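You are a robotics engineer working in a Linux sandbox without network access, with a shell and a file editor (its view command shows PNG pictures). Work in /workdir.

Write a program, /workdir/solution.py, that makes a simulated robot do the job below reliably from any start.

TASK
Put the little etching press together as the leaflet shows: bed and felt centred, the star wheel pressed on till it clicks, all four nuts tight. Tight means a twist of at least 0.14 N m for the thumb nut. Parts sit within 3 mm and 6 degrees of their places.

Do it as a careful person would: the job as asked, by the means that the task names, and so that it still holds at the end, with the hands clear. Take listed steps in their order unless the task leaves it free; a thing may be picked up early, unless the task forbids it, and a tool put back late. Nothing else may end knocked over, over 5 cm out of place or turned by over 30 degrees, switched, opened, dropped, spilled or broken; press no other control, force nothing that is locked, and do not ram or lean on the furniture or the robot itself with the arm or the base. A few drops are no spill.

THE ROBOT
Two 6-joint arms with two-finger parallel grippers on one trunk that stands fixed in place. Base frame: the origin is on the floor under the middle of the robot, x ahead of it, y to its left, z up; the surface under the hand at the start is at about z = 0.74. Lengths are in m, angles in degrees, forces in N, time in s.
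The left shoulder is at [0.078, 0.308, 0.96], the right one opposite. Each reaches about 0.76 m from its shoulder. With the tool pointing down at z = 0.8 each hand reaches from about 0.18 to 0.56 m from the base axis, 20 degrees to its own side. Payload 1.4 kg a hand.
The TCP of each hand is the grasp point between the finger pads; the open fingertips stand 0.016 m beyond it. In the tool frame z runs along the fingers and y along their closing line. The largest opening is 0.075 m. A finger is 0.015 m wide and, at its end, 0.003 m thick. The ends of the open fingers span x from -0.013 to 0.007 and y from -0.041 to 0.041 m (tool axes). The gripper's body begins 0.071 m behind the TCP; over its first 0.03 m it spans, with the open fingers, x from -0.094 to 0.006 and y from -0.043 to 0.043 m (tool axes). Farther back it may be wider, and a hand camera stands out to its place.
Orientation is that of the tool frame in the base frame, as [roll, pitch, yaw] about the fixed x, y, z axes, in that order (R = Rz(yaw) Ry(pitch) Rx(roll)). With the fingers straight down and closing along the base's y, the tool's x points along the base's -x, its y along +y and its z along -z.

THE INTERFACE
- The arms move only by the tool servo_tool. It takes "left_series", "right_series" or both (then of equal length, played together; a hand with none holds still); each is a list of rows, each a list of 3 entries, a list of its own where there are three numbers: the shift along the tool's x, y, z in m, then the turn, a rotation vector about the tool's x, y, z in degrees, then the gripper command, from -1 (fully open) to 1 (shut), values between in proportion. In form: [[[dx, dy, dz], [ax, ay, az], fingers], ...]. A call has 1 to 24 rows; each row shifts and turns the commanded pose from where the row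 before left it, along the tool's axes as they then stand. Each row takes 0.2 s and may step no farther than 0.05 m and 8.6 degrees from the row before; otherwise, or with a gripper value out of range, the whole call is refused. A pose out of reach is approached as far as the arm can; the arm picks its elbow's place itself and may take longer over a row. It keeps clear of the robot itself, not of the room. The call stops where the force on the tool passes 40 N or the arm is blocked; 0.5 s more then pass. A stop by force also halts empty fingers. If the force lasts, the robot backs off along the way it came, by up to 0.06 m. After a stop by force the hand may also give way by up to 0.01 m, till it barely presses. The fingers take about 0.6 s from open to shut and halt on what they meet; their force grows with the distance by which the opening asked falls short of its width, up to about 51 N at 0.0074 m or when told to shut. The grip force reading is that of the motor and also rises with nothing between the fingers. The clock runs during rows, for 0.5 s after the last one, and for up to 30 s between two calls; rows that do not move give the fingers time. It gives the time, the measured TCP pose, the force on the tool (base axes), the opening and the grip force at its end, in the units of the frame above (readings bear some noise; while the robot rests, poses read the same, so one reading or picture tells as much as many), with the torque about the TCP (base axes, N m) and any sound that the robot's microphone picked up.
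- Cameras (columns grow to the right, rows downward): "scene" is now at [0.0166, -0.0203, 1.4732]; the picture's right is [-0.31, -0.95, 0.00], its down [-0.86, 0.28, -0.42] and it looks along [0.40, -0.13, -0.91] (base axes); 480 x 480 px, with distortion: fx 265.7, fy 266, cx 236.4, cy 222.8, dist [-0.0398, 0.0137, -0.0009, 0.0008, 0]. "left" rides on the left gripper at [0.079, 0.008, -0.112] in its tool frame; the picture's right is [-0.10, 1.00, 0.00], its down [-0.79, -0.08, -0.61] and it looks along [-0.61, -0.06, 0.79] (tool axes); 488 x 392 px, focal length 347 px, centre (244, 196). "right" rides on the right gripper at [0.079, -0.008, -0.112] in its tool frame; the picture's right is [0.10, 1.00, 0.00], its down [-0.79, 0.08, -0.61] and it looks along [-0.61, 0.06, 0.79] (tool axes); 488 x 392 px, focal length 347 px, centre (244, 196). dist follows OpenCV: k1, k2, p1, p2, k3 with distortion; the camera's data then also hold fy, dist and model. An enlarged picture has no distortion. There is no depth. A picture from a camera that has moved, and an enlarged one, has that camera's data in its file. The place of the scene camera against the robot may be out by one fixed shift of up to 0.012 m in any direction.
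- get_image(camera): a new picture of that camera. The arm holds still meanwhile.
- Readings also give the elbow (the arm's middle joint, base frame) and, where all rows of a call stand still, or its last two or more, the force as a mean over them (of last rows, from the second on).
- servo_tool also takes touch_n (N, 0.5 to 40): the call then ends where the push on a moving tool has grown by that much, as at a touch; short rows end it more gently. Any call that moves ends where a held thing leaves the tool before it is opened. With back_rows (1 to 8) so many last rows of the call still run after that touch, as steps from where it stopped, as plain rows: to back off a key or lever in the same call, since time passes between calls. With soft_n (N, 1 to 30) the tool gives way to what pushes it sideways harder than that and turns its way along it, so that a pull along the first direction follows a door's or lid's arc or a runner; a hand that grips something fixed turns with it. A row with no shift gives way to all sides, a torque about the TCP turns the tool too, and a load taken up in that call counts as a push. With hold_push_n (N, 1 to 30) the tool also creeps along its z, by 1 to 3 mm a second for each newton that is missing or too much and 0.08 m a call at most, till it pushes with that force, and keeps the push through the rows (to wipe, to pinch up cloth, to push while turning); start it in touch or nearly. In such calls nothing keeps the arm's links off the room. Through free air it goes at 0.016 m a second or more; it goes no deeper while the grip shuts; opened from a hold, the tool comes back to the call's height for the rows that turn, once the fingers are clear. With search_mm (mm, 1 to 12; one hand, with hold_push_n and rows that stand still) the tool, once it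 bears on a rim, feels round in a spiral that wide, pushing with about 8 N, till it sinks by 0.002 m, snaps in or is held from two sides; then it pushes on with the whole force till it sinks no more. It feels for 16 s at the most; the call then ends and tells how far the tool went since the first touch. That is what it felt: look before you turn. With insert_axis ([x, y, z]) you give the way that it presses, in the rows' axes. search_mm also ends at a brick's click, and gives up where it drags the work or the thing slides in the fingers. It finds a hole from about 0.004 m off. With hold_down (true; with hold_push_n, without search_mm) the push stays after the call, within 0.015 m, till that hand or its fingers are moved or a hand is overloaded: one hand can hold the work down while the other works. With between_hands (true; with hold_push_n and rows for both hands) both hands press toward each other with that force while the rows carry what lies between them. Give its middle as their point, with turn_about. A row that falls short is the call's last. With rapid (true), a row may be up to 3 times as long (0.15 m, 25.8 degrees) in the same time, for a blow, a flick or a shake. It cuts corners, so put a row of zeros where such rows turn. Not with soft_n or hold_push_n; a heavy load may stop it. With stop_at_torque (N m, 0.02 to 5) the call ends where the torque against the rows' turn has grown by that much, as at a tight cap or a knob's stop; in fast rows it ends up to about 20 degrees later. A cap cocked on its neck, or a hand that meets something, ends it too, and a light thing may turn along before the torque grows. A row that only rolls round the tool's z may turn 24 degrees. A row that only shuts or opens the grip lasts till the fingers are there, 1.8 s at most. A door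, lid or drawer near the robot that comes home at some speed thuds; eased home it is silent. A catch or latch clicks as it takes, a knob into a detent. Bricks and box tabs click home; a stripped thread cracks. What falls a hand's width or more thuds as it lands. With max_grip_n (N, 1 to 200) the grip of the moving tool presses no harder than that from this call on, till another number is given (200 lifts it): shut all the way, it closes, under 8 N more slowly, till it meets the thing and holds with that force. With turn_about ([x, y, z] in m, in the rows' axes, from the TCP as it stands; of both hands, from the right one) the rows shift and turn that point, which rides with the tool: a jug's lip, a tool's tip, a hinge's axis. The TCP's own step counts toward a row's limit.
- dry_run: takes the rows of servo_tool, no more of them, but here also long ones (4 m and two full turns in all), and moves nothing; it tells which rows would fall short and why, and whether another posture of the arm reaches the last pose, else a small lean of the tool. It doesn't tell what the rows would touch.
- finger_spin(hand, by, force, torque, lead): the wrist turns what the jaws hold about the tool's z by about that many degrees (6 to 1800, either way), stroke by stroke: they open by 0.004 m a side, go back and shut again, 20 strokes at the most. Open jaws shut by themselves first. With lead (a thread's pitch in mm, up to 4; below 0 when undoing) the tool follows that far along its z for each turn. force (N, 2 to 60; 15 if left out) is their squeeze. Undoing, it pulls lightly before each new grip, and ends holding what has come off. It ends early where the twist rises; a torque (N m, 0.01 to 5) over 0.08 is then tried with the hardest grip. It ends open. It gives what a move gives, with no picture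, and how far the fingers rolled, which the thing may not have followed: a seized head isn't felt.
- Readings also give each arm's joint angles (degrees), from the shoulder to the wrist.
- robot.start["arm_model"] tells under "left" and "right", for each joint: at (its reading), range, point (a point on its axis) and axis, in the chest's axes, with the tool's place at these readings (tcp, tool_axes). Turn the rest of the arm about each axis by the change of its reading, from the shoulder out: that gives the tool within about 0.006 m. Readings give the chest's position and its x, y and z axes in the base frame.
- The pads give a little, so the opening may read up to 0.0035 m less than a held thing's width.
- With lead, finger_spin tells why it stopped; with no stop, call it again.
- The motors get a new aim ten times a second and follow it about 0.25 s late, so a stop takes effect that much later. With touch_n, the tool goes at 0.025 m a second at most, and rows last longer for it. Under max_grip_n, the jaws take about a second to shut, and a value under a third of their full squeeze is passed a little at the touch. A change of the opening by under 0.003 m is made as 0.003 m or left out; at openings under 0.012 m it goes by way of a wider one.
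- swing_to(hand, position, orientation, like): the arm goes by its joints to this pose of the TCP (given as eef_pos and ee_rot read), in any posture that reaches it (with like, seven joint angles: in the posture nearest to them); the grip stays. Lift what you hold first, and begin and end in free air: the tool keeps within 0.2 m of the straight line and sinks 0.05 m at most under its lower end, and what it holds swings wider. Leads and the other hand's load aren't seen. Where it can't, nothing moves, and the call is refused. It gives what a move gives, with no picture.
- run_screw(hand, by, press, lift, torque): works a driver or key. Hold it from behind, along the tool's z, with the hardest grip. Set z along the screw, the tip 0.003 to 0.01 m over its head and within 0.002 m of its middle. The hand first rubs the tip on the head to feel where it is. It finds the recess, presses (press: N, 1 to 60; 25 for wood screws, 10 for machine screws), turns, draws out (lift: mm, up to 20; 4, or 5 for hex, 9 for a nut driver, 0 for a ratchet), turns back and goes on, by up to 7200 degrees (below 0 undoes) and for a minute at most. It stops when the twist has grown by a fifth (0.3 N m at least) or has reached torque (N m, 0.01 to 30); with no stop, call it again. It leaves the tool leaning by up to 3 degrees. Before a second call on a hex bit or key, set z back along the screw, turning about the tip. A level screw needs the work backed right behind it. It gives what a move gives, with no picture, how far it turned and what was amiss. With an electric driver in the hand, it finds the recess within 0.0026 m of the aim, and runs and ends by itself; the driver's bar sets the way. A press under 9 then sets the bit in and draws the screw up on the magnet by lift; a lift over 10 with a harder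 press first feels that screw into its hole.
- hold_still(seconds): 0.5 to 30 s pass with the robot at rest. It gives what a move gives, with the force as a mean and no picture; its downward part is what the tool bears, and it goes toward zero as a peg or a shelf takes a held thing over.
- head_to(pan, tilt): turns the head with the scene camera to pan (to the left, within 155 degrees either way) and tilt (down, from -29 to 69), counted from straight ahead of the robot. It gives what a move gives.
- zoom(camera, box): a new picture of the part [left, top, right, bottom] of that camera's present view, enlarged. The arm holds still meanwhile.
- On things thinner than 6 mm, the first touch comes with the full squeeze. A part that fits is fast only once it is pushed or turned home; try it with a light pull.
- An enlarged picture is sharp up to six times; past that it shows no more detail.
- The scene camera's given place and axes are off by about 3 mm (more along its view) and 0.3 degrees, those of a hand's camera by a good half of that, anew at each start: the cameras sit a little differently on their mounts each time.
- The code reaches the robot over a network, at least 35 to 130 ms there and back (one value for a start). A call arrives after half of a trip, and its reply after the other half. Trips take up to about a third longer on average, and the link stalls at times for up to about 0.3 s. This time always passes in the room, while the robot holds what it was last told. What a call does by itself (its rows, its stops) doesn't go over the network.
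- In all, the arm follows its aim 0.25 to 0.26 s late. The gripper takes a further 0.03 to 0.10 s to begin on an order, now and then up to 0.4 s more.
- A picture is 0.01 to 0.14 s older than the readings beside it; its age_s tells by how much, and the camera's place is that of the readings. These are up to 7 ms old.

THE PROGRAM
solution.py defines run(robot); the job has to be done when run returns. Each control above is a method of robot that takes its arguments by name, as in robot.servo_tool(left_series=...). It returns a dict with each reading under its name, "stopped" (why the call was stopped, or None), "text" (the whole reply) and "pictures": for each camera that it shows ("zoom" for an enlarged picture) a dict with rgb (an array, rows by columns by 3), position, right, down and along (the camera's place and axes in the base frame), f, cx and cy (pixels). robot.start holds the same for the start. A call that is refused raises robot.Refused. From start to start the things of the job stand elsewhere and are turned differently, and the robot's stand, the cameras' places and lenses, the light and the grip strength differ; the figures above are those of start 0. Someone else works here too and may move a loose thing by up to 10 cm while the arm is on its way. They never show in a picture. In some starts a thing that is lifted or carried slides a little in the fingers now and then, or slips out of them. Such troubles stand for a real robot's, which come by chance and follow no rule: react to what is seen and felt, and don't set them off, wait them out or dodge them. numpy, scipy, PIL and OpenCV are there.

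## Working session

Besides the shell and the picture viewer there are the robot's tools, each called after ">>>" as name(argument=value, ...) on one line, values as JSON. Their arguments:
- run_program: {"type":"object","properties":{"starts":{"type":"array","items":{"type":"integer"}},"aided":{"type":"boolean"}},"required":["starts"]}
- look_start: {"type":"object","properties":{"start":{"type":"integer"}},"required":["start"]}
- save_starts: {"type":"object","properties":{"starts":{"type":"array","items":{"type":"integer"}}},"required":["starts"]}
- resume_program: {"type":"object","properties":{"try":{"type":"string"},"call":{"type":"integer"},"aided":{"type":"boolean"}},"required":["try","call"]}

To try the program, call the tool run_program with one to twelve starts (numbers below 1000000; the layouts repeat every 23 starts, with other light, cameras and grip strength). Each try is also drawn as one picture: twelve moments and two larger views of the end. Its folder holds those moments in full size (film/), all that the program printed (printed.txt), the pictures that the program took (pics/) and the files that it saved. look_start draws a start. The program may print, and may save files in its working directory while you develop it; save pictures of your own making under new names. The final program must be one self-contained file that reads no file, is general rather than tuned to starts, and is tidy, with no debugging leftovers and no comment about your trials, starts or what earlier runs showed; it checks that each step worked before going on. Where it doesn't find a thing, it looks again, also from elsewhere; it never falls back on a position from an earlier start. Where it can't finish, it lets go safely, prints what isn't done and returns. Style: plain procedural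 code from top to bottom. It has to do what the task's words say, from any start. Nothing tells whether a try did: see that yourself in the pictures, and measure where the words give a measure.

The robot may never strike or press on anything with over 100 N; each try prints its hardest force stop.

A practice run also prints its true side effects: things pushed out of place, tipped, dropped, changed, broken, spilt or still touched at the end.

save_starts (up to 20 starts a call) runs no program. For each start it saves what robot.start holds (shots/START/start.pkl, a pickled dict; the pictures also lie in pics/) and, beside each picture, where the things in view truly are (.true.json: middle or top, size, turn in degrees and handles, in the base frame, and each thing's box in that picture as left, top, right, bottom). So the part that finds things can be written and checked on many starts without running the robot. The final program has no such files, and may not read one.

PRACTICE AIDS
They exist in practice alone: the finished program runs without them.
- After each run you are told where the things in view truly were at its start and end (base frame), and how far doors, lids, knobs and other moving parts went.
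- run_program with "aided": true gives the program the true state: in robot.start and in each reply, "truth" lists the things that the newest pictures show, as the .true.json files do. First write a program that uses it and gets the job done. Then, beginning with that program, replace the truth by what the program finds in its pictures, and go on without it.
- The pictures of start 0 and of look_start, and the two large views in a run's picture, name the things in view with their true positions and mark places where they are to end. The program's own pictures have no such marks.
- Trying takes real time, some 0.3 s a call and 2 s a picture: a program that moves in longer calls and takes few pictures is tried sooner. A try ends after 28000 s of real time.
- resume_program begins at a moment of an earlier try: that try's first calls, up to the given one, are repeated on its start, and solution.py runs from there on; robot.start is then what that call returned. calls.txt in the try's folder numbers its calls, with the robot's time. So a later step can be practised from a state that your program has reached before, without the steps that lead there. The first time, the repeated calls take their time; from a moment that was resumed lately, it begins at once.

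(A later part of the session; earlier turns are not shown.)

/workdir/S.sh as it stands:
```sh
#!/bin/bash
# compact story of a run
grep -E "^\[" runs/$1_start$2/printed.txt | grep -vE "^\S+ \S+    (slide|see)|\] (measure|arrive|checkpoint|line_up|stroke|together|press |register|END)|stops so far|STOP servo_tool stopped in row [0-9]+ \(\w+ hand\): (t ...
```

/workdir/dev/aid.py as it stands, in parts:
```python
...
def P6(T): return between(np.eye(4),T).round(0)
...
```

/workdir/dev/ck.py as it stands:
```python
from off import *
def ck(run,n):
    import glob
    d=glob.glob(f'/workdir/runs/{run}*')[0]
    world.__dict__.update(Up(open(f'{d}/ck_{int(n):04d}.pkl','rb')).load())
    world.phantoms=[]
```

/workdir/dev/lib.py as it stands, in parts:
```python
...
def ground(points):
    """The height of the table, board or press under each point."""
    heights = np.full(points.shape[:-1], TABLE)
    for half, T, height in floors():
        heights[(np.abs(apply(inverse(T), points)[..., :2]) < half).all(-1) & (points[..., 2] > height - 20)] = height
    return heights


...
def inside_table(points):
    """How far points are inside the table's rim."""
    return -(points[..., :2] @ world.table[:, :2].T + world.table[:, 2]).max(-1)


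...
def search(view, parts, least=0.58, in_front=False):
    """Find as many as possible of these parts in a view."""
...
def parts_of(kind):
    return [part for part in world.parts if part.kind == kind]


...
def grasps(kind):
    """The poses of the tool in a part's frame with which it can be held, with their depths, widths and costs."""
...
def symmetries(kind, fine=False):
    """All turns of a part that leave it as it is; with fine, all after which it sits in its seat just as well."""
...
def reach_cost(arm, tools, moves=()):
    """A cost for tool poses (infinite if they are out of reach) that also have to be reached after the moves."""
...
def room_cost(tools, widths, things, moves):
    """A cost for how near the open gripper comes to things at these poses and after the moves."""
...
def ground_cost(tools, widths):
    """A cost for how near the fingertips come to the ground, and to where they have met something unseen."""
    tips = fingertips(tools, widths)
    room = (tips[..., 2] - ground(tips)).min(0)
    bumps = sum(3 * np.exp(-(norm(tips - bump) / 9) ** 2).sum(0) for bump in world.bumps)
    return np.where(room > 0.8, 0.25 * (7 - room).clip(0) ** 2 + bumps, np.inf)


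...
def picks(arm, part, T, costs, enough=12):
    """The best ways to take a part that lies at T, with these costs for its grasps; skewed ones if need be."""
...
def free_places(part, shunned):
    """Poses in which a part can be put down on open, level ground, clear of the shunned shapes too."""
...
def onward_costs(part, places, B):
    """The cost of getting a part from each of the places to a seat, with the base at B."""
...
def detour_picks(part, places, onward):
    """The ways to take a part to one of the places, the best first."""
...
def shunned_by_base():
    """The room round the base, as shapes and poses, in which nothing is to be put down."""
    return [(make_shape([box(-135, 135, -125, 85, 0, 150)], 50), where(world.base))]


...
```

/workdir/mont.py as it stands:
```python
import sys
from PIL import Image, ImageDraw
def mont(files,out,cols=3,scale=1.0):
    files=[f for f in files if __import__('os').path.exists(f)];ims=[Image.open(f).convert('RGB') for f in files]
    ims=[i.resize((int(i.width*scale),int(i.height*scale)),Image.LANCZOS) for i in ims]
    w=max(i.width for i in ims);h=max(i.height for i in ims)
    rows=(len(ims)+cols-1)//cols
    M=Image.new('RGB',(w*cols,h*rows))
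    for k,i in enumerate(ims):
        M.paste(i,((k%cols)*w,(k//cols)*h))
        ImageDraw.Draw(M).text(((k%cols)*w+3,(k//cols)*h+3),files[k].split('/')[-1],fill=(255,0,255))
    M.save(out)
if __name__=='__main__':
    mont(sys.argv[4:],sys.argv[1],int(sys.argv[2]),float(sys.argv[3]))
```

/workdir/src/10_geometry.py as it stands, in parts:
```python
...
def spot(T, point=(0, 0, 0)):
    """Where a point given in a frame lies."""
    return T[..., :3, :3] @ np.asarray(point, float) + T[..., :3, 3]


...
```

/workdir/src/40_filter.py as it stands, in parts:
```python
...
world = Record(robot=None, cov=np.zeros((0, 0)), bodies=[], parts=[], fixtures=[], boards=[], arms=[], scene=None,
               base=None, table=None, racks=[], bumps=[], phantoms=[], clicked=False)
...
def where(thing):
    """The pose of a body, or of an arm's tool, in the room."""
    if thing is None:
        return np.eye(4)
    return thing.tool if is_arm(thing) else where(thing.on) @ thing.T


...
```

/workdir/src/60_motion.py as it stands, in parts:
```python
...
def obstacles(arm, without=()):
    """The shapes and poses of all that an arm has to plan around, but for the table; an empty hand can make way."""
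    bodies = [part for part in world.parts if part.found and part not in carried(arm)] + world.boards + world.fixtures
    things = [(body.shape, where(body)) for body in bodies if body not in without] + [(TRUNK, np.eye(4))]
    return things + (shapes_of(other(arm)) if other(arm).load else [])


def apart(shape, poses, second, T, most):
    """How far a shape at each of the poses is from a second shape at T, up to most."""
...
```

```bash
cd /workdir; echo "=== 23"; ./S.sh 037 23 "grip|lower|follow_base False|put_down|TEXT|release|screw 3 <function is_tight" | sed -E 's/<function (\w+).*/\1/' | cut -c1-150 | uniq -f2 | head -70; grep -E "stroke" runs/037_start23/printed.txt | sed -E 's/ +/ /g; s/\] \[[-0-9. ]+\] open/] open/' | awk '{k=$4; if (k!=p && p!="") print last; if (k!=p) print $0; p=k; last=$0} END {print last}' | cut -c1-120
```

```text
=== 23
[29 t77] [[14.16 14.16]
[29 t77] better_stances [([344., -70., 0.]), array([374., -70., 0.])] 
[52 t153] set_aside True nut cpu6
[52 t153] better_stances [([344., -70., 0.]), array([374., -70., 0.])] 
[89 t228] haul miss [-0.7 -6.6 -0.1 -0. -0. 0.2] cpu3
[89 t228] better_stances [] 
[425 t804] STOP stopped in row 10 (right hand): it sank and bears again, or is held from two sides
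[425 t804] push_in stopped in row 10 (right hand): it sank and bears again, or (8,) F [-1.23 -0.06 3.47] T [-0.3 0.32 -0.04] miss 
[532 t971] push_in None (8,) F [-2.77 -2.49 5.6 ] T [-0.31 0.11 -0.19] miss [-10.1 -12. -83.4 -4.9 0. 3.7] 
[536 t976] TROUBLE the drive does not go in 
[690 t1230] STOP stopped in row 10 (right hand): it sank and bears again, or is held from two sides
[690 t1230] push_in stopped in row 10 (right hand): it sank and bears again, or (8,) F [-2.69 -0.76 5.48] T [-0.12 0.04 -0.01] mis
[799 t1375] TROUBLE the drive does not go in 
[952 t1635] STOP stopped in row 10 (right hand): it sank and bears again, or is held from two sides
[952 t1635] push_in stopped in row 10 (right hand): it sank and bears again, or (8,) F [-1.47 0.38 4.38] T [-0.26 0.3 -0.03] miss 
[1008 t1723] STOP stopped in row 10 (right hand): it sank and bears again, or is held from two sides
[1008 t1723] push_in stopped in row 10 (right hand): it sank and bears again, or (8,) F [-1.68 -0.61 4.31] T [-0.17 0.19 0.01] mis
[1068 t1804] TROUBLE the drive does not go in 
[1095 t1865] STOP stopped in row 8 (left hand): the held thing left the tool
[1095 t1865] TROUBLE the drive slipped out of the left hand 
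[1179 t2036] STOP stopped in row 10 (right hand): it sank and bears again, or is held from two sides
[1179 t2036] push_in stopped in row 10 (right hand): it sank and bears again, or (8,) F [-0.52 -8.49 -0.29] T [ 0.16 -0.02 0.08] m
[1198 t2069] hold_down True F [-4.81 -1.86 19.35] 
[1442 t2474] STOP stopped in row 10 (left hand): it sank and bears again, or is held from two sides
[1442 t2474] push_in stopped in row 10 (left hand): it sank and bears again, or i (8,) F [-2.56 1.56 7.75] T [0.1 0.26 0.09] miss 
[1532 t2613] STOP stopped in row 7 (left hand): the held thing left the tool
[1532 t2613] TROUBLE the bridge slipped out of the left hand 
[1645 t2808] STOP stopped in row 3 (right hand): the held thing left the tool
[1645 t2808] TROUBLE the nut slipped out of the right hand 
[1679 t2870] pull 0.6 [3.9 2.8 3.3] [-0.3 -0. 0.6 -0. 0.1 -0. ]
[1714 t2930] pull 0.1 [ 0.7 -2.2 0.6] [-0.2 0.2 0.1 0.2 0.2 0. ]
[1753 t2999] pull 1.1 [ 3.5 -5.1 3.7] [ 0.1 -0.2 1.1 0.4 0.3 -0.5]
[1758 t3002] screw 0 is_down
[1825 t3195] screw 1 is_down
[1888 t3382] screw 2 is_down
[1952 t3563] screw 3 is_down
[2025 t3765] centre [[2.3, 0.5, 0.0], [-0.9, 0.5, 0.0]]
[2048 t3815] centre [[0.6, 0.3, 0.0], [-0.5, 0.1, 0.0]]
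[2048 t3815] screw 0 is_tight
[2136 t4001] screw 1 is_tight
[2259 t4222] screw 2 is_tight
[2275 t4253] TROUBLE no way to turn a nut 
[2277 t4274] screw 0 is_tight
[2291 t4326] screw 1 is_tight
[2309 t4359] screw 2 is_tight
[2322 t4380] TROUBLE no way to turn a nut 
[2330 t4441] centre [[0.4, -0.0, 0.0], [-0.9, -0.2, 0.0]]
[2330 t4441] cpu 606 rss 750
[1822 t3191] stroke 0 - 150.0 [ 0.08 -0.04 0.06] open 22.9 [-0.6 0.2 0.1 0.2 0.5 2. ] h 3.49
[1836 t3218] stroke 1 - 150 [ 0.19 -0.1 0.05] open 22.4 [-0.5 -0.6 -0. 0.1 0.5 1.1] h 8.24
[1885 t3378] stroke 1 - 120.0 [0.07 0.04 0.14] open 22.9 [-0.6 0.4 -0.2 0.2 0.1 2.8] h 3.63
[1897 t3405] stroke 2 - 150 [0.2 0.04 0.06] open 22.4 [ 0.7 -0.2 -1.2 0.1 0.1 1.5] h 6.85
[1949 t3559] stroke 2 - 150.0 [0.24 0. 0.07] open 22.9 [-0.3 0.1 0.5 -0.2 0.4 2.2] h 3.26
[1961 t3584] stroke 3 - 150 [ 0.13 -0.1 0.06] open 22.6 [-1.5 0.4 -0.9 0.2 0.5 1.4] h 6.73
[2014 t3739] stroke 3 - 150.0 [ 0.11 -0.09 0.09] open 22.4 [-0.7 -0.1 0.2 0.4 -0. 2. ] h 3.26
[2059 t3836] stroke 0 - 30 [-0.01 0.07 0.07] open 22.9 [ 0.2 0.3 -0.3 -0.2 0. 0.6] h 2.79
[2133 t3997] stroke 0 - 8 [ 0. -0.01 0.3 ] open 22.9 [ 0.8 1.4 -0.2 0.2 -0. 3.1] h -0.46
[2145 t4024] stroke 1 - 15 [ 0.01 -0.06 0.02] open 22.6 [ 0.2 0.6 -0.2 0.5 0.2 1.2] h 2.36
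[2256 t4218] stroke 1 - 8 [-0.03 0.03 0.31] open 22.9 [ 0.8 1.3 -0.3 0.7 -0.2 3.3] h -0.92
[2269 t4245] stroke 2 - 30 [-0.04 0.23 0.1 ] open 22.6 [-0.1 0.3 -0.7 -0.1 -0.1 1.5] h 1.34
[2272 t4250] stroke 2 - 83.0 [ 0.02 -0.02 0.41] open 22.6 [ 0.7 0.4 -0.7 0.1 -0.3 3.5] h 1.34
[2275 t4253] TROUBLE no way to turn a nut ['f', 'screw', 'screw', 'stroke_for']
[2277 t4274] TROUBLE no way to turn a nut ['f', 'screw', 'screw', 'stroke_for']
[2288 t4323] stroke 0 - 8 [0.01 0.06 0.3 ] open 22.9 [ 0.9 0.8 -0.2 0.1 -0.2 2.7] h -0.72
[2288 t4323] stroke 0 - 8 [0.01 0.06 0.3 ] open 22.9 [ 0.9 0.8 -0.2 0.1 -0.2 2.7] h -0.72
[2300 t4347] stroke 1 - 8 [0.03 0.02 0.23] open 22.9 [ 0.4 0.2 -0.6 0.2 0.1 1.7] h -1.08
[2306 t4356] stroke 1 - 8 [-0.09 -0.03 0.29] open 22.9 [ 0.5 -0.9 -0.3 0.2 -0.2 3. ] h -1.14
[2319 t4376] stroke 2 - 8 [ 0. -0.09 0.4 ] open 22.6 [-0.3 -0.5 -0.1 0. 0.5 3.1] h 1.29
[2319 t4376] stroke 2 - 8 [ 0. -0.09 0.4 ] open 22.6 [-0.3 -0.5 -0.1 0. 0.5 3.1] h 1.29
[2322 t4380] TROUBLE no way to turn a nut ['f', 'screw', 'screw', 'stroke_for']
[2324 t4396] TROUBLE no way to turn a nut ['f', 'screw', 'screw', 'stroke_for']
```

```bash
cd /workdir; grep -E "grip drive|line_up|lower|measure|STOP|TROUBLE" runs/037_start23/printed.txt | awk -F'[][ ]' '$2>265 && $2<400' | sed -E 's/ +/ /g; s/servo_tool stopped//' | cut -c1-140 | head -60; sed -n '/^def slack_of/,/^def /p' src/*.py; grep -n "cheek\b\|cheek=\|drive=" src/20_parts.py | head
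```

```text
[266 t548] measure True guide miss [ -5. -5.3 -33.6 -0.7 0. -0.4] in hand [ -0. -2. 15. 123. 123. -12.] 
[269 t551] measure True guide miss [ 2.7 4.9 -20.8 -0.3 0. 0.1] in hand [ -0. -2. 15. 123. 123. -12.] 
[272 t555] measure True guide miss [ -1.2 -1.5 -16.3 0.3 0. -0.3] in hand [ 0. -2. 15. 123. 123. -12.] 
[275 t563] line_up miss [ -0.6 -0.2 -17.4 -0.1 0. -0.1] 
[279 t567] measure True guide miss [ 0.2 -1.1 -1.4 -1.8 0. -0.1] in hand [ 0. -2. 16. 123. 124. -14.] 
[279 t567] lower True drop 0.0 miss [ 0.2 -1.1 -1.4 -1.8 0. -0.1] 
[284 t572] measure True guide miss [ 0.6 -1.4 -0.9 -2.4 0. -0. ] in hand 
[295 t602] grip drive right True cost 17.4 open 29.4 hold [ 0. -11. 12. -122. 122. 11.] lean 10 
[300 t612] measure True drive miss [ 9.7 6.6 -95.9 1.1 0. -0.7] in hand [ -10. 0. 15. 122. -122. -9.] 
[303 t615] measure True drive miss [ 4.9 3.3 -87.7 0.6 0. -0.3] in hand [ -10. 0. 14. 122. -122. -8.] 
[306 t618] measure True drive miss [ -0.5 1.8 -88.8 0.4 0. 0.2] in hand [ -9. -0. 14. 122. -121. -8.] 
[307 t622] line_up miss [ 0.2 -0.4 -89.5 0.3 0. -0.1] 
[308 t625] STOP  in row 12 (right hand): touch
[310 t625] measure True drive miss [ -3.1 -1.3 -77.8 4.6 0. 3.1] in hand [ -9. -0. 15. 121. -122. -21.] 
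[311 t628] STOP  in row 4 (right hand): touch
[313 t628] measure True drive miss [ -2.6 -1.9 -77.5 4.7 0. 3.1] in hand [ -10. -0. 15. 120. -122. -22.] 
[313 t628] lower False drop 30.0 miss [ -2.6 -1.9 -77.5 4.7 0. 3.1] 
[317 t639] measure True drive miss [ 5. 7.6 -89.7 1. 0. 1.3] in hand [ -10. -0. 15. 120. -122. -22.] 
[322 t649] measure True drive miss [ 3.4 1.3 -85.5 0.7 0. -0.2] in hand [ -9. -0. 15. 120. -122. -22.] 
[325 t652] measure True drive miss [ -0.2 -0.3 -88.9 -0.1 0. -0.1] in hand [ -9. -0. 15. 120. -122. -22.] 
[325 t652] line_up miss [ -0.2 -0.3 -88.9 -0.1 0. -0.1] 
[326 t656] STOP  in row 11 (right hand): touch
[328 t656] measure True drive miss [ -1.9 -1.6 -77.7 3.7 0. 1.7] in hand [ -10. 0. 16. 118. -121. -28.] 
[329 t659] STOP  in row 4 (right hand): touch
[331 t659] measure True drive miss [ -2.3 -2.2 -76.9 4.7 0. 2.3] in hand [ -10. 0. 16. 117. -120. -30.] 
[331 t659] lower False drop 30.0 miss [ -2.3 -2.2 -76.9 4.7 0. 2.3] 
[335 t664] measure True drive miss [ 7.3 5.3 -85.7 0.8 0. -1. ] in hand [ -10. 0. 16. 117. -120. -30.] 
[338 t667] measure True drive miss [ 0. 1.8 -88.7 0.3 0. 0.4] in hand [ -10. 0. 16. 117. -120. -30.] 
[339 t671] line_up miss [ 0.6 -0.9 -87.2 0.1 0. 0.2] 
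[340 t673] STOP  in row 10 (right hand): touch
[342 t673] measure True drive miss [ -0.5 -1.3 -79.3 0.6 0. 0.3] in hand [ -10. 0. 16. 117. -119. -31.] 
[343 t677] STOP  in row 5 (right hand): touch
[345 t677] measure True drive miss [ -2.4 -3.5 -76.8 4.5 0. 2.9] in hand [ -10. 0. 17. 112. -108. -21.] 
[346 t680] STOP  in row 4 (right hand): touch
[348 t680] measure True drive miss [ -1.7 -1.4 -78.5 7. 0. 3. ] in hand [ -9. -0. 14. 110. -108. -26.] 
[348 t680] lower False drop 30.0 miss [ -1.7 -1.4 -78.5 7. 0. 3. ] cpu4
[352 t685] measure True drive miss [ 6.6 5.1 -84.4 0.9 0. -0.4] in hand [ -8. -0. 14. 110. -108. -26.] 
[355 t688] measure True drive miss [ 3.9 3.9 -85.2 0.4 0. -0.4] in hand [ -8. -0. 14. 110. -108. -25.] 
[356 t692] line_up miss [ 0.2 1.5 -87.3 -0.2 0. -0.3] 
[357 t694] STOP  in row 7 (right hand): touch
[359 t694] measure True drive miss [ -0.3 0.7 -82.4 0.1 0. 0.3] in hand [ -8. -0. 14. 110. -108. -26.] 
[359 t694] lower False drop 30.0 miss [ -0.3 0.7 -82.4 0.1 0. 0.3] 
[363 t699] measure True drive miss [ 6.3 5.7 -84.2 1.7 0. -0.1] in hand [ -8. -0. 13. 110. -107. -25.] 
[366 t702] measure True drive miss [ 2.3 1.5 -84.2 0.5 0. -0.1] in hand [ -8. -0. 13. 110. -107. -25.] 
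[369 t710] line_up miss [ -1.5 -0.5 -88.7 0.3 0. -0. ] 
[370 t712] STOP  in row 7 (right hand): touch
[372 t712] measure True drive miss [ -1.8 -0.1 -83.1 1. 0. 0.9] in hand [ -8. -0. 13. 109. -106. -26.] 
[372 t712] lower False drop 30.0 miss [ -1.8 -0.1 -83.1 1. 0. 0.9] 
[376 t717] measure True drive miss [ 6.3 6. -84.5 1.4 0. 0. ] in hand [ -8. -0. 13. 109. -106. -26.] 
[379 t720] measure True drive miss [ 3.5 2.7 -84.4 0.6 0. -0.2] in hand [ -8. -0. 13. 109. -106. -26.] 
[383 t731] line_up miss [ 1.6 0. -88.7 0.2 0. -0.1] 
[385 t735] STOP  in row 4 (right hand): touch
[387 t735] measure True drive miss [ -0.2 -1.8 -66.3 -0.3 0. 0.3] in hand [ -8. -0. 13. 109. -106. -26.] 
[388 t738] STOP  in row 3 (right hand): touch
[390 t738] measure True drive miss [ -0.7 -1.9 -66.6 -0.2 0. 0.2] in hand [ -8. -0. 13. 109. -106. -26.] 
[390 t738] lower False drop 30.0 miss [ -0.7 -1.9 -66.6 -0.2 0. 0.2] 
[394 t744] measure True drive miss [ 5.3 5.3 -84.9 1. 0. 0.1] in hand [ -8. -0. 13. 109. -106. -26.] 
[397 t747] measure True drive miss [ 0.6 2.1 -84.8 0.2 0. -0.1] in hand [ -8. -0. 13. 109. -106. -26.] 
[398 t751] line_up miss [ -0.6 1.1 -87.1 0.1 0. -0.1] 
def slack_of(part):
    """How much a part may have moved unnoticed."""
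    if part.on is None and part is world.base:
        return six((5, 0.01), (0.01, 4))
    return six(3, 8) if is_arm(part.on) else six((6, 1.5), (2, 8)) if part.on is None else six(2.5, 4)


def sight(part, view, least=0.5):
65:    cheek=make_shape(cheek_pieces(), 1.5),
67:    drive=make_shape(roller_pieces((-29, 29, 15), (-58, -29, 6), (29, 47, 6), (-70, -58, 4))),
82:    cheek=[shift([0, y, 12]) for y in (38, -38)],
84:    drive=[shift([0, 0, 54])],
```

```bash
cd /workdir; sed -n 1,75p src/20_parts.py; ls runs/037_start23/v_0[23]* | sed -n '95,150p' | xargs -n1 basename | tr '\n' ' '
```

```text
# ---------------------------------------------------------------- the parts

TABLE = 740.0
BOARD = 9.0
SLEEPER = 8.0
FEET = 4.0
ROD_TOP = 151.0
SIGNS = (1, -1)
RODS = [(28 * sx, 38 * sy) for sx in SIGNS for sy in SIGNS]


def base_pieces():
    """Origin under the middle of the plate, which stands on feet; the red mark is on the side of -y."""
    pieces = [box(-104.5, 104.5, -50.2, 50.2, 0, 12), box(-30, 30, -52, -50.2, 2.5, 10.5)]
    pieces += [dict(corners=box(-98, 98, -46, 46, -FEET, 0)['corners'])]
    pieces += [rod([x, y, 12], [x, y, ROD_TOP - 0.5], 2.73) for x, y in RODS]
    for x, y in itertools.product((78, -78), (35, -35)):
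        pieces.append(box(x - 8.5, x + 8.5, y - 4.9, y + 4.9, 12, 58.5))
        for s in SIGNS:
            prong = [(x + s * 3.5, 58.5), (x + s * 8.5, 58.5), (x + s * 8.5, 68), (x + s * 5.5, 68), (x + s * 3.5, 65)]
            pieces.append(prism(prong, y - 4.9, y + 4.9, axis=1))
    return pieces


def cheek_pieces():
    pieces = [box(-6.5, 6.5, -8, 8, 0, 35)]
    for s in SIGNS:
        column = [(s * 6.5, 0), (s * 39, 0), (s * 39, 112), (s * 8.5, 112), (s * 6.5, 109)]
        pieces += [prism(column, -8, 8, axis=1), ring([s * 28, 0, 112], Z, 3.4), ring([s * 28, 0, 0], Z, 3.4)]
    return pieces


def roller_pieces(*lengths):
    return [rod([0, a, 0], [0, b, 0], radius) for a, b, radius in lengths]


def wheel_pieces():
    """Origin at the mouth of the hub's hole."""
    pieces = [rod([0, 0, 0], [0, 0, 32], 11)]
    for d in (X, Y, -X, -Y):
        pieces += [rod(10.7 * d + 16 * Z, 41 * d + 16 * Z, 3), ball(46 * d + 16 * Z, 6)]
    return pieces


def block_pieces():
    return [box(-6, 6, -8, 8, -14, 14), box(-10, 10, 8.7, 11.5, -4, 14), box(-10, 10, -11.5, -8.7, -4, 14)]


def bridge_pieces():
    return [box(-39, 39, -8, 8, -5, 5)] + [ring([x, 0, z], Z, 3.4) for x in (28, -28) for z in (5, -5)]


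def nut_pieces():
    """A twelve-sided head over a round collar."""
    corners = [(12 * np.cos(a), 12 * np.sin(a)) for a in np.arange(12) * 30 * RAD]
    head = prism(corners, -3, 7)
    head.update(lines=head['lines'][:24], rods=[(-3 * Z, 7 * Z, 11.85)])
    return [head, rod(-7 * Z, -3 * Z, 7), ring([0, 0, 7], Z, 3.1), ring([0, 0, -7], Z, 3.1)]


SHAPES = dict(
    base=make_shape(base_pieces(), 2),
    cheek=make_shape(cheek_pieces(), 1.5),
    guide=make_shape(roller_pieces((-29, 29, 7), (-41, -29, 3), (29, 41, 3))),
    drive=make_shape(roller_pieces((-29, 29, 15), (-58, -29, 6), (29, 47, 6), (-70, -58, 4))),
    wheel=make_shape(wheel_pieces()),
    bed=make_shape([box(-100, 100, -28, 28, -5, 5)], 1.5),
    felt=make_shape([box(-70, 70, -27, 27, -2.5, 2.5)], 1.5),
    top=make_shape(roller_pieces((-29, 29, 15), (-47, -29, 6), (29, 47, 6))),
    block=make_shape(block_pieces(), 0.7),
    bridge=make_shape(bridge_pieces()),
    nut=make_shape(nut_pieces(), 0.7))
basename: missing operand
Try 'basename --help' for more information.
```

```bash
cd /workdir; ls runs/037_start23/ | grep -c jpg; ls runs/037_start23/ | grep jpg | head -400 | tail -5; ls runs/037_start23/ | grep -v "jpg\|pkl"; for s in 18 20 21 22 23 30; do echo "== $s"; grep -E "grip drive|lower .* drop [0-9]{2}\.|release .*drive" runs/037_start$s/printed.txt | sed -E 's/ +/ /g' | cut -c1-110 | head -48; done
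```

```text
768
v_0964_right_drive.jpg
v_0965_scene_drive.jpg
v_0972_right_drive.jpg
v_0973_scene_drive.jpg
v_0975_right_drive.jpg
calls.txt
film.png
printed.txt
solution.py
== 18
[265 t538] grip drive right True cost 17.4 open 29.4 hold [ 0. -11. 12. -122. 122. 11.] lean 10 
[283 t564] lower False drop 30.0 miss [ 1.4 -1.6 -77.3 4.7 0. -2.9] 
[301 t600] lower True drop 30.0 miss [ 1.3 -0.9 -31.6 1.5 0. -0.3] 
[307 t607] release 0 [('drive', array([-0.2, 0.8, -0.3, 0.6, 0. , -0.3]))] 
== 20
[252 t481] grip drive right True cost 17.4 open 29.2 hold [ 0. -11. 12. -122. 122. 11.] lean 10 
[267 t506] lower True drop 38.0 miss [ 0.8 0.3 -34.3 8.8 0. -0.9] 
[272 t511] release 0 [('drive', array([ 0. , 1.7, 0.6, 0.4, 0. , -0.6]))] 
== 21
[255 t501] grip drive right True cost 31.8 open 29.3 hold [ -0. -10. 15. -122. 122. 11.] lean 9 
[272 t529] lower True drop 38.0 miss [ 0.9 0.8 -35.7 0.1 0. -0.9] 
[278 t536] release 0 [('drive', array([-0.1, 0.9, 0.1, 0.4, 0. , 0. ]))] 
== 22
[270 t523] grip drive right True cost 17.4 open 29.3 hold [ 0. -11. 12. -122. 122. 11.] lean 11 
[288 t549] lower False drop 34.0 miss [ -1.5 -0.1 -78.4 7.2 0. 2.3] 
[306 t584] lower True drop 34.0 miss [ -0.2 -0.7 -29.1 0.1 0. -0.7] 
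[311 t590] release 0 [('drive', array([ 0.3, 0.6, 0.9, 0.5, 0. , -0.1]))] 
== 23
[295 t602] grip drive right True cost 17.4 open 29.4 hold [ 0. -11. 12. -122. 122. 11.] lean 10 
[313 t628] lower False drop 30.0 miss [ -2.6 -1.9 -77.5 4.7 0. 3.1] 
[331 t659] lower False drop 30.0 miss [ -2.3 -2.2 -76.9 4.7 0. 2.3] 
[348 t680] lower False drop 30.0 miss [ -1.7 -1.4 -78.5 7. 0. 3. ] cpu4
[359 t694] lower False drop 30.0 miss [ -0.3 0.7 -82.4 0.1 0. 0.3] 
[372 t712] lower False drop 30.0 miss [ -1.8 -0.1 -83.1 1. 0. 0.9] 
[390 t738] lower False drop 30.0 miss [ -0.7 -1.9 -66.6 -0.2 0. 0.2] 
[405 t758] lower False drop 30.0 miss [ -0.5 -1.8 -67. -0.4 0. 0.4] 
[431 t808] lower False drop 30.0 miss [ 0.3 -2.5 -63.4 2.6 0. 0.7] cpu4
[448 t833] lower False drop 30.0 miss [ -0.2 -1.2 -67.9 0.1 0. 0.4] 
[466 t859] lower False drop 30.0 miss [ -0.5 -0.9 -69. -1.1 0. 0.3] 
[483 t883] lower False drop 30.0 miss [ -0.1 -1.1 -67.9 -0. 0. 0.5] 
[500 t907] lower False drop 30.0 miss [ -0.3 -0.9 -68.1 -0.5 0. 0.2] 
[518 t933] lower False drop 30.0 miss [ -0.4 -0.8 -68.3 -0.4 0. 0.3] 
[535 t973] lower False drop 30.0 miss [ -9.6 -14.6 -83.4 -6.4 0. 0.2] 
[556 t1017] grip drive right True cost 17.4 open 29.1 hold [ -2. -11. 12. -118. 116. 0.] lean 9 
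[579 t1054] lower False drop 26.0 miss [ -2.7 -0.9 -78. 5. 0. 2.6] cpu4
[594 t1082] lower False drop 26.0 miss [ -0.7 -0.2 -80.6 1. 0. 0. ] 
[605 t1095] lower False drop 26.0 miss [ -1.3 0.7 -80.2 1. 0. 0.1] 
[624 t1120] lower False drop 26.0 miss [ -1.9 1.3 -79.1 6.7 0. 3.6] 
[640 t1141] lower False drop 26.0 miss [ -0.2 -1.1 -49.8 0. 0. 0.6] 
[657 t1167] lower False drop 26.0 miss [ 0.3 -0.6 -50.3 -0.2 0. 0.7] 
[671 t1190] lower False drop 26.0 miss [ -0.3 2. -82.3 1.2 0. 0.3] 
[696 t1234] lower False drop 26.0 miss [ 3.9 -0.7 -72.7 6.9 0. 4.3] 
[714 t1260] lower False drop 26.0 miss [ -2. -1.5 -72.6 -0.6 0. 0.9] 
[732 t1286] lower False drop 26.0 miss [ -3.2 -0.9 -73.8 -0.6 0. 0.7] 
[748 t1307] lower False drop 26.0 miss [ -0.1 -0.6 -73.7 -0.7 0. 0.8] 
[766 t1332] lower False drop 26.0 miss [ -2.7 -0.8 -73.9 -0.8 0. 0.5] 
[783 t1354] lower False drop 26.0 miss [ -2.8 -0.7 -74.1 -0.5 0. 0.7] 
[798 t1372] lower False drop 26.0 miss [ -2.7 -0.8 -73.7 -0.4 0. 0.6] 
[819 t1418] grip drive right True cost 17.4 open 29.4 hold [ -4. -11. 11. -114. 110. -10.] lean 10 
[841 t1452] lower False drop 34.0 miss [ -1.8 -1.1 -76.6 6.2 0. 1.6] 
[863 t1485] lower False drop 34.0 miss [ -1.6 1.6 -78.7 7.6 0. 5.3] 
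[881 t1511] lower False drop 34.0 miss [ -0.3 -0.9 -53.9 -0.2 0. 0.5] 
[894 t1531] lower False drop 34.0 miss [ -0.7 0.7 -82.4 -0.5 0. 0.1] 
[906 t1548] lower False drop 34.0 miss [ -1. 1. -81.7 2.8 0. 1.8] 
[922 t1570] lower False drop 34.0 miss [ -0.2 -2. -56.4 -0. 0. 0.2] 
[935 t1590] lower False drop 34.0 miss [ -1.2 1.5 -83.2 0.6 0. 1.3] 
[958 t1639] lower False drop 34.0 miss [ 0.7 -1.7 -53.5 4.6 0. 0.7] cpu3
[976 t1668] lower False drop 34.0 miss [ 0.6 -2. -50.7 -0.1 0. 1.1] 
[993 t1690] lower False drop 34.0 miss [ 1.7 -4. -58.5 3.2 0. -0.2] 
[1014 t1727] lower False drop 34.0 miss [ 0.1 -0.7 -57.9 1.6 0. 0.8] 
[1032 t1752] lower False drop 34.0 miss [ -0.3 -1. -61.8 -0.1 0. 0.4] 
[1050 t1777] lower False drop 34.0 miss [ -0.5 -1.1 -62.9 -0.1 0. 0.5] 
[1067 t1801] lower False drop 34.0 miss [ -0.4 -1.2 -62.8 0.2 0. 0.1] 
[1092 t1860] grip drive left True cost 17.4 open 29.1 hold [ -6. 11. 10. 109. 104. 19.] lean 9 
[1110 t1894] grip drive left True cost 17.4 open 29.4 hold [ 0. 11. 12. 122. 122. -11.] lean 11 
[1126 t1920] lower True drop 34.0 miss [ 1. 0.1 -33.5 0.1 0. 0.9] 
== 30
[246 t473] grip drive right True cost 17.4 open 29.4 hold [ 0. -11. 12. -122. 122. 11.] lean 10 
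[260 t494] lower False drop 38.0 miss [ -1.2 3. -80.2 2.4 0. 0.5] 
[280 t526] lower False drop 38.0 miss [ -1.1 -0.7 -78. 0.8 0. -0.2] 
[292 t543] lower True drop 38.0 miss [ -3.1 -5.5 -39.3 -4.3 0. -1.5] 
[297 t549] release 0 [('drive', array([ 0.1, -1. , 0.8, 1.4, 0. , 0.4]))] 
```

```bash
cd /workdir; ls runs/037_start23/ | grep jpg | awk -F_ '$2>=309 && $2<=312 || $2>=386 && $2<=390 || $2>=637 && $2<=641 || $2>=744 && $2<=748' | tr '\n' ' '; D=runs/037_start23; python3 mont.py /tmp/m.png 4 0.8 $(ls $D/v_0309* $D/v_0310* $D/v_0389* $D/v_0390* $D/v_0639* $D/v_0640* $D/v_0747* $D/v_0748*)
```

```text
v_0309_right_drive.jpg v_0310_scene_drive.jpg v_0312_right_drive.jpg v_0386_right_drive.jpg v_0387_scene_drive.jpg v_0389_right_drive.jpg v_0390_scene_drive.jpg v_0637_scene_drive.jpg v_0639_right_drive.jpg v_0640_scene_drive.jpg v_0744_right_drive.jpg v_0745_scene_drive.jpg v_0747_right_drive.jpg v_0748_scene_drive.jpg 
```

View /tmp/m.png

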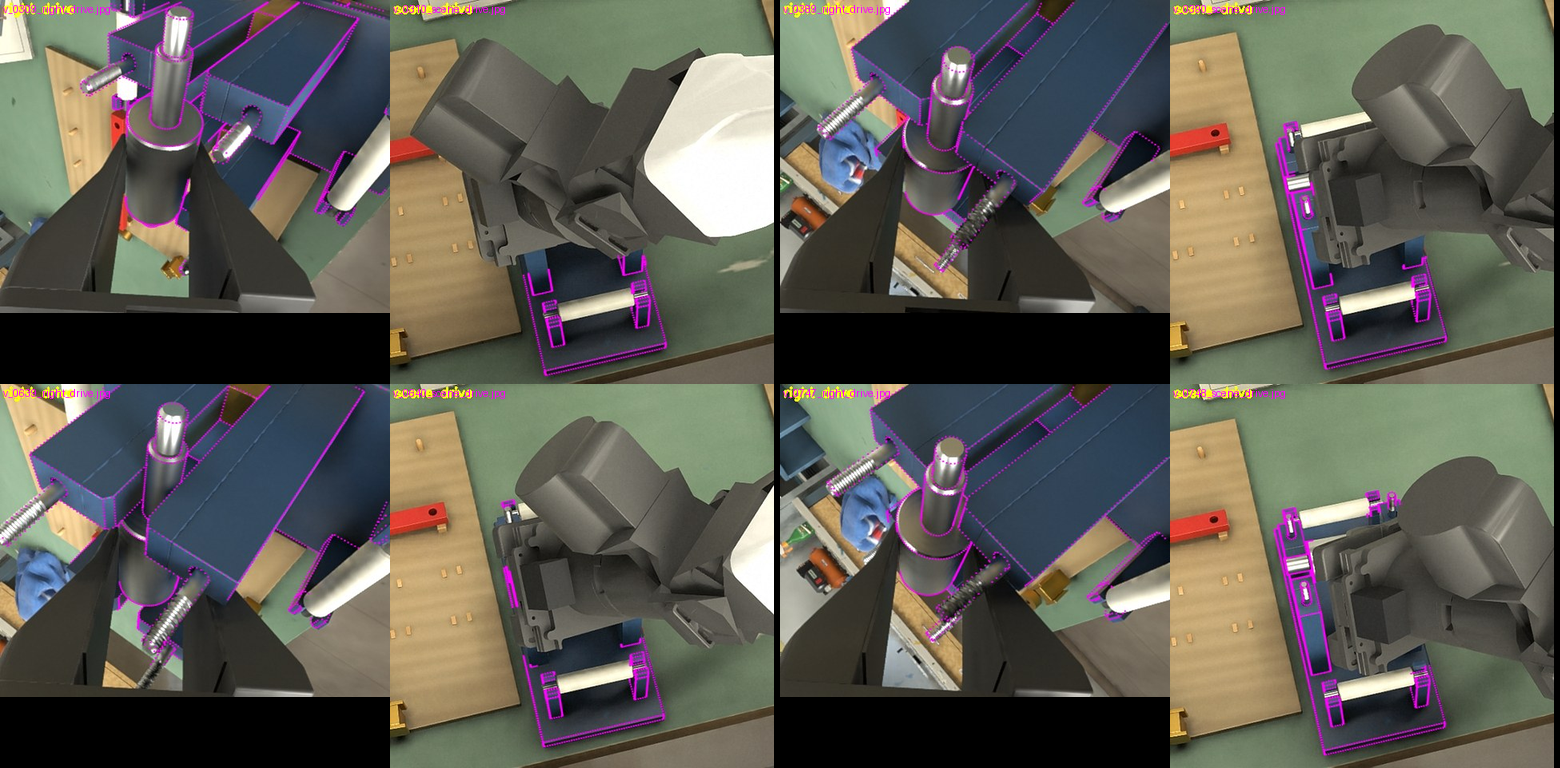

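```bash
cd /workdir; cat > dev/ins.py <<'E'
import re,sys,glob,numpy as np
kind=sys.argv[1];most=int(sys.argv[2])
for f in sorted(sum([glob.glob(f'/workdir/runs/{r}_start*/printed.txt') for r in sys.argv[3:]],[])):
    cur=None;n=0
    for l in open(f):
        l=re.sub(r' +',' ',l.strip()).replace('[ ','[')
        m=re.search(r'\] grip (\w+) (\w+) True.*hold (\[.*\]) lean (\d+)',l)
        if m: cur=m[1];n=0;head=f"{f.split('/')[3]} {m[2][0]} {m[3]}".replace('. ',' ').replace('.]',']');firstm=None
        if cur!=kind: continue
        m=re.search(r'line_up miss (\[.*?\])',l)
        if m: lu=np.fromstring(m[1][1:-1],sep=' ');firstm=None
        m=re.search(r'measure \w+ \w+ miss (\[.*?\])',l)
        if m and firstm is None: firstm=np.fromstring(m[1][1:-1],sep=' ')
        m=re.search(r'lower (\w+) drop (\S+) miss (\[.*?\])',l)
        if m and n<most:
            e=np.fromstring(m[3][1:-1],sep=' ')
            print(head if not n else '      ',m[1][0],'up',*lu[[0,1,2,3,5]],'| end',*e[[0,1,2,3,5]]);n+=1
E
python3 dev/ins.py drive 3 034; echo; python3 dev/ins.py top 3 034 037; sed -n '/^def slide/,/^def follow/p' src/60_motion.py
```

```text
034_start0 r [0 -11 12 -122 122 11] T up 0.3 0.0 -88.8 0.1 -0.3 | end -0.2 -0.6 -35.7 -0.1 -0.5
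034_start15 r [0 -11 12 -122 122 11] F up -0.1 0.2 -88.7 0.1 -0.1 | end 3.1 -1.3 -78.2 4.0 -3.2
       T up -0.6 0.7 -87.5 -0.0 -0.0 | end 0.6 -0.5 -33.0 1.2 -0.6
034_start2 r [0 -11 12 -122 122 11] T up 0.3 -0.3 -86.8 -0.0 -0.2 | end -0.5 -0.5 -38.0 0.7 -0.1
034_start4 r [0 -11 12 -122 122 11] T up -0.4 0.1 -88.8 0.2 0.0 | end 0.2 0.8 -28.9 2.3 -1.1
034_start5 r [0 -11 12 -122 122 11] T up -0.5 -0.1 -88.7 -0.1 -0.1 | end -1.0 0.1 -34.3 0.2 0.2
034_start6 r [0 -11 12 -122 122 11] F up -0.4 0.5 -88.5 0.3 -0.2 | end 0.8 1.7 -46.1 0.1 0.1
       F up -0.6 -0.5 -89.2 0.3 0.1 | end 0.6 1.5 -49.6 -0.3 -1.2
       F up -0.8 -1.7 -87.0 0.0 0.2 | end 0.4 1.9 -49.8 -0.4 -1.2
034_start8 r [-2 -11 12 -118 116 0] T up 0.1 -0.2 -87.7 0.4 0.1 | end 0.6 0.4 -30.1 1.4 -0.7

034_start0 r [0 5 11 116 116 -21] T up -0.4 -0.2 -43.7 -0.1 -0.1 | end -0.6 -0.8 -3.3 0.1 -1.0
034_start2 r [0 11 12 122 122 -11] T up -0.1 -0.5 -43.8 -0.1 0.1 | end 0.1 -0.3 -5.1 0.0 -0.0
034_start5 r [0 5 11 116 116 -21] F up 0.0 0.2 -44.3 0.1 0.1 | end -2.2 -2.3 -31.3 6.1 2.2
       T up -0.3 0.3 -44.4 -0.0 -0.1 | end -0.1 -0.1 -2.4 0.0 0.3
034_start8 r [0 5 11 116 116 -21] T up 0.0 -0.1 -43.5 -0.3 -0.1 | end 0.0 -1.1 1.4 0.4 0.1
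037_start18 r [0 11 12 122 122 -11] T up -0.5 0.0 -44.2 0.1 -0.0 | end 0.7 -0.8 -3.1 0.1 -0.5
037_start20 r [0 5 11 116 116 -21] T up 0.4 0.0 -43.6 -0.1 0.3 | end 1.2 -0.6 -5.6 0.0 0.1
037_start21 r [0 5 11 116 116 -21] T up 0.1 0.3 -43.8 0.1 -0.0 | end -0.2 -1.5 -6.3 -0.6 0.3
037_start22 r [0 5 11 116 116 -21] T up -0.0 -0.7 -42.7 0.2 0.3 | end -0.3 -5.4 -4.5 1.6 0.2
037_start23 r [0 5 11 116 116 -21] T up 0.4 -0.0 -42.4 0.1 -0.3 | end 0.8 1.5 -5.3 0.5 0.4
037_start30 r [0 5 11 116 116 -21] T up -0.1 0.2 -44.1 0.1 -0.1 | end 0.2 0.1 -4.9 0.3 0.7
def slide(arm, goal, step=10.0, **options):
    """Move the tool straight to a pose, by so many mm a row; say if it was stopped."""
    poses = line_of(arm, goal, step)
    return servo([(arm, poses + poses[-1:])], **options)


def feel_toward(arm, goal, step, push=11):
    """Move the tool straight toward a pose until it bears on something; say whether it does."""
    way = unit(spot(goal) - spot(arm.tool))
    stopped = slide(arm, goal, step, touch_n=push)
    lag = (spot(goal) - spot(arm.tool)) @ way
    if lag > 5 and not stopped:
        servo([(arm, in_rows(arm, [shift((2 - lag) * way) @ arm.aim]))])
    return lag > (3 if stopped else 5)


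def follow(arm, tools, lead=None, **options):
```

```bash
cd /workdir; ./S.sh 037 20 "lower|follow_base False|TEXT|release" | awk -F'[][ ]' '$2>560' | head -40 | cut -c1-140; grep -c put_down runs/037_start20/printed.txt; D=runs/037_start20; ls $D | grep jpg | awk -F_ '$2>=3560' | tr '\n' ' '
```

```text
[591 t1063] grip bridge left True cost 9.1 open 15.4 hold [ 17. 0. 13. -0. -150. -0.] lean 24 
[620 t1107] grip bridge left True cost 11.4 open 15.1 hold [ 17. 0. 13. -0. -150. -0.] lean 28 
[653 t1164] grip nut right True cost 4.6 open 22.7 hold [ -2. -2. 16. -65. 158. 6.] lean 10 
[671 t1193] pull -0.1 [-3.6 -1.8 -3. ] [-0.5 -0.5 -0.1 -0.1 0.2 -0. ]
[688 t1222] grip nut left True cost 7.6 open 22.4 hold [ -5. -1. 15. -21. 159. 4.] lean 20 
[707 t1251] pull -0.0 [ 3.8 -4.8 3.4] [-0.2 0.1 -0. 0.2 0.1 -0. ]
[723 t1274] grip nut left True cost 13.6 open 22.4 hold [ 5. 5. 17. 151. 63. -41.] lean 19 
[740 t1299] pull 0.1 [-0.1 -0.7 -3. ] [-0.3 0.2 0.1 0.2 0.3 -0. ]
[754 t1324] grip nut left True cost 12.8 open 22.4 hold [ -3. 11. 9. 96. -74. 68.] lean 32 
[764 t1339] put_down [ 480. 484. 752. 73. -95. -119.] 
[764 t1339] set_aside True nut cpu5
[774 t1357] grip nut left True cost 14.7 open 23.0 hold [ -8. 8. 9. 120. -50. 84.] lean 20 
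[784 t1369] put_down [480. 484. 752. -95. 73. 119.] 
[784 t1369] set_aside True nut cpu5
[793 t1387] grip nut left True cost 18.7 open 22.4 hold [-14. 4. 9. 140. -18. 98.] lean 19 
[803 t1399] put_down [ 480. 484. 752. -101. 42. 101.] 
[803 t1399] set_aside True nut cpu5
[812 t1416] grip nut left True cost 17.9 open 22.4 hold [ -14. -4. 9. -140. -18. -98.] lean 19 
[823 t1430] put_down [ 480. 484. 752. -100. 13. 80.] 
[823 t1430] set_aside True nut cpu4
[832 t1447] grip nut left True cost 13.8 open 22.7 hold [ -11. -3. 9. -140. -18. -98.] lean 20 
[843 t1460] put_down [ 480. 484. 752. -100. 13. 80.] 
[843 t1460] set_aside True nut cpu5
[852 t1476] grip nut left True cost 13.5 open 22.7 hold [ -11. -3. 9. -140. -18. -98.] lean 20 
[862 t1489] put_down [ 480. 484. 752. -101. 42. 101.] 
[862 t1489] set_aside True nut cpu4
[871 t1506] grip nut left True cost 14.9 open 22.7 hold [-11. 3. 9. 140. -18. 98.] lean 21 
[882 t1519] put_down [ 480. 484. 752. -101. 42. 101.] 
[882 t1519] set_aside True nut cpu5
[891 t1535] grip nut left True cost 14.8 open 22.7 hold [-11. 3. 9. 140. -18. 98.] lean 21 
[901 t1547] put_down [480. 484. 752. -95. 73. 119.] 
[901 t1547] set_aside True nut cpu5
[910 t1564] grip nut left True cost 14.5 open 22.7 hold [ -8. 8. 9. 120. -50. 84.] lean 19 
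[920 t1574] put_down [482. 485. 752. -90. 88. 128.] 
[920 t1574] set_aside True nut cpu5
[929 t1591] grip nut left True cost 17.4 open 22.4 hold [-10. 10. 9. 120. -50. 84.] lean 19 
[939 t1602] put_down [ 432. 412. 752. 73. -95. -119.] 
[939 t1602] set_aside True nut cpu5
[948 t1619] grip nut left True cost 13.7 open 22.7 hold [ -3. 11. 9. 96. -74. 68.] lean 20 
[958 t1632] put_down [ 480. 484. 752. 73. -95. -119.] 
149
v_3561_left_nut.jpg v_3563_left_nut.jpg v_3569_left_nut.jpg v_3572_left_nut.jpg v_3575_left_nut.jpg v_3580_left_nut.jpg v_3582_left_nut.jpg v_3588_left_nut.jpg v_3591_left_nut.jpg v_3594_left_nut.jpg v_3599_left_nut.jpg v_3601_left_nut.jpg v_3606_left_nut.jpg 
```

```bash
cd /workdir; ./S.sh 037 21 "lower|follow_base False|TEXT|release" | awk -F'[][ ]' '$2>540 && $2<636' | head -24 | cut -c1-140; grep "register bridge" runs/037_start21/printed.txt | head; ./S.sh 037 30 "lower|follow_base False|TEXT|release" | awk -F'[][ ]' '$2>500 && $2<700' | head -30 | cut -c1-140;  grep "register block" runs/037_start30/printed.txt | head -12; ls runs/037_start21/ck* runs/037_start30/ck* | sed 's/.*ck_//;s/.pkl//' | tr '\n' ' '
```

```text
[554 t1024] grip block left True cost 1.7 open 22.1 hold [ -4. 0. 16. 0. 170. 0.] lean 10 
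[604 t1113] grip bridge left True cost 9.4 open 15.1 hold [ 19. 0. 12. -174. -0. 47.] lean 30 
[625 t1144] set_aside False bridge 
[625 t1144] draw_nearer False [512. 308. 761. 82. 45. 45.] 
[625 t1144] set_aside False bridge 
[625 t1144] TROUBLE no way to take the bridge 
[632 t1162] set_aside False bridge 
[632 t1162] draw_nearer False [512. 308. 761. 81. 45. 45.] 
[632 t1162] set_aside False bridge cpu3
[632 t1162] TROUBLE no way to take the bridge 
[13 t10] register bridge q0.84 [519. 164. 758.  -0.  -0.  90.] 
[13 t10] register bridge q0.80 [491. 317. 761.  81.  46.  46.] 
[632 t1162] register bridge q0.77 [512. 308. 761.  81.  45.  45.] 
[636 t1162] register bridge q0.77 [ 512.  309.  768.  -51.   73. -111.] 
[640 t1162] register bridge q0.70 [ 513.  309.  767.  -50.   74. -110.] 
[644 t1162] register bridge q0.66 [ 512.  309.  768.  -51.   73. -111.] 
[648 t1162] register bridge q0.66 [478. 271. 791.  93. -56. 136.] 
[545 t984] grip bed left True cost 3.5 open 55.4 hold [ 57. 0. 12. -0. -170. -0.] lean 8 
[593 t1053] grip felt right True cost 12.3 open 53.4 hold [ -60. 0. 15. -179. 0. 16.] lean 10 
[628 t1105] grip top right True cost 2.9 open 29.4 hold [ 0. 5. 11. 116. 116. -21.] lean 21 
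[663 t1166] grip block left True cost 1.7 open 22.0 hold [ 4. -0. 16. -179. 0. 16.] lean 6 
[683 t1192] set_aside False block cpu3
[683 t1192] TROUBLE no way to take the block 
[689 t1207] set_aside False block 
[689 t1207] TROUBLE no way to take the block 
[693 t1207] set_aside False block 
[693 t1207] TROUBLE no way to take the block 
[697 t1207] set_aside False block 
[697 t1207] TROUBLE no way to take the block 
[15 t10] register block q0.78 [440. 243. 763.  -0.  -0.  89.] 
[15 t10] register block q0.71 [ 301.   66.  750.  124.    6. -124.] 
[689 t1207] register block q0.75 [ 295.   64.  750.  125.    5. -125.] 
[693 t1207] register block q0.70 [ 295.   64.  750.  125.    5. -125.] 
[697 t1207] register block q0.65 [ 295.   64.  750.  125.    5. -125.] 
[701 t1207] register block q0.60 [ 295.   64.  750.  125.    5. -125.] 
[721 t1261] register block q0.68 [293.  67. 757.  15. -96.  -7.] 
0029 0137 0169 0206 0240 0278 0357 0369 0406 0480 0512 0544 0593 0625 0632 0636 0640 0644 0648 0031 0140 0172 0203 0234 0297 0354 0532 0581 0618 0649 0683 0689 0693 0697 0701 0723 
```

```bash
cd /workdir; D=runs/037_start21; python3 mont.py /tmp/m.png 3 1 $(ls $D/v_*bridge* | tail -12 | head -1) runs/037_start21/film.png 2>/dev/null; cd dev; cat > t2.py <<'E'
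from ck import *
for run,c,k in (('037_start21',625,'bridge'),('037_start30',683,'block'),('037_start20',764,'nut')):
    import glob
    c=min((int(f[-8:-4]) for f in glob.glob(f'/workdir/runs/{run}/ck_*')),key=lambda n:abs(n-c));ck(run,c)
    p=[p for p in parts_of(k) if not p.seated][0];p.found=True;T=where(p);print(run,c,P6(T),T[2,:3].round(2),'edge',inside_table(spot(T)),'ground',ground(spot(T)[None]))
    print(' near',[(q.kind,round(apart(q.shape,where(q)[None],p.shape,T,70)[0])) for q in world.parts if q.found and q is not p and apart(q.shape,where(q)[None],p.shape,T,70)[0]<70],[round(apart(q.shape,where(q)[None],p.shape,T,70)[0]) for q in world.fixtures+world.boards])
    pl=free_places(p,shunned_by_base());ow=onward_costs(p,pl,where(world.base));print(' places',len(pl),ow.min())
    g=grasps(k)
    for arm in world.arms:
        tools=(T@symmetries(k))[:,None]@g.poses;r=reach_cost(arm,tools,[30*Z]);gc=ground_cost(tools,g.widths);ok=np.isfinite(r+gc)
        rc=room_cost(tools[ok],np.broadcast_to(g.widths,ok.shape)[ok],obstacles(arm,[p]),[15*Z,35*Z]) if ok.any() else np.zeros(0)
        print(' ',arm.name,'reach',np.isfinite(r).sum(),'ground',ok.sum(),'room',np.isfinite(rc).sum(),[round(c.cost) for c in picks(arm,p,T,g.costs)[:3]])
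    print(' detour',[round(c.cost) for c in detour_picks(p,pl,ow)[:5]])
E
python3 t2.py; sed -n '/^def obstacles/,/^def /p' ../src/60_motion.py; sed -n '/^def gripper_shape/,/^[A-Zd]/p' ../src/*.py
```

```text
037_start21 625 [512. 308. 761.  82.  45.  45.] [-0.  1.  0.] edge 211.79388168080976 ground [749.]
 near [] [70, 70, 70, 70, 70, 70, 4]
 places 638 10.2318922462938
  left reach 520 ground 364 room 222 [1, 1, 1]
  right reach 16 ground 14 room 0 []
 detour []
037_start30 683 [ 295.   64.  750.  125.    5. -125.] [-1. -0.  0.] edge 7.342128652821486 ground [740.]
 near [('cheek', 67)] [70, 70, 70, 70, 70, 70, 25]
 places 1755 1.241388493859523
  left reach 340 ground 222 room 153 [1, 2, 2]
  right reach 228 ground 144 room 124 [1, 2, 2]
 detour []
037_start20 764 [ 480.  484.  752.   80.  -94. -124.] [-0.6   0.8   0.01] edge 139.7743910296744 ground [740.]
 near [] [70, 70, 70, 70, 70]
 places 538 4.7533590464619335
  left reach 1026 ground 348 room 190 [2, 2, 2]
  right reach 0 ground 0 room 0 []
 detour [15, 15, 16, 16, 16]
def obstacles(arm, without=()):
    """The shapes and poses of all that an arm has to plan around, but for the table; an empty hand can make way."""
    bodies = [part for part in world.parts if part.found and part not in carried(arm)] + world.boards + world.fixtures
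    things = [(body.shape, where(body)) for body in bodies if body not in without] + [(TRUNK, np.eye(4))]
    return things + (shapes_of(other(arm)) if other(arm).load else [])


def apart(shape, poses, second, T, most):
def gripper_shape(opening, with_camera=True):
    """The gripper in the tool's frame, for an opening in whole mm."""
    pieces = [box(-94, 19, -50, 50, -88, -68), box(-88, -68, -15, 15, -109, -88),
              rod([-44, 0, -88], [-44, 0, -200], 31)]
    if with_camera:
        pieces += [box(-13, 80, -14, 14, -128, -108), box(72, 107, -26, 26, -141, -115)]
    for s in SIGNS:
        inner = s * opening / 2
        slices = [[(x0, inner, z), (x1, inner, z), (x1, inner + s * t, z), (x0, inner + s * t, z)]
                  for z, x0, x1, t in FINGER]
        pieces += [loft(a, b) for a, b in zip(slices, slices[1:])]
    return make_shape(pieces, 20)


# ---------------------------------------------------------------- the arms' geometry

SHOULDER = np.array([60, 300, 960.])
```

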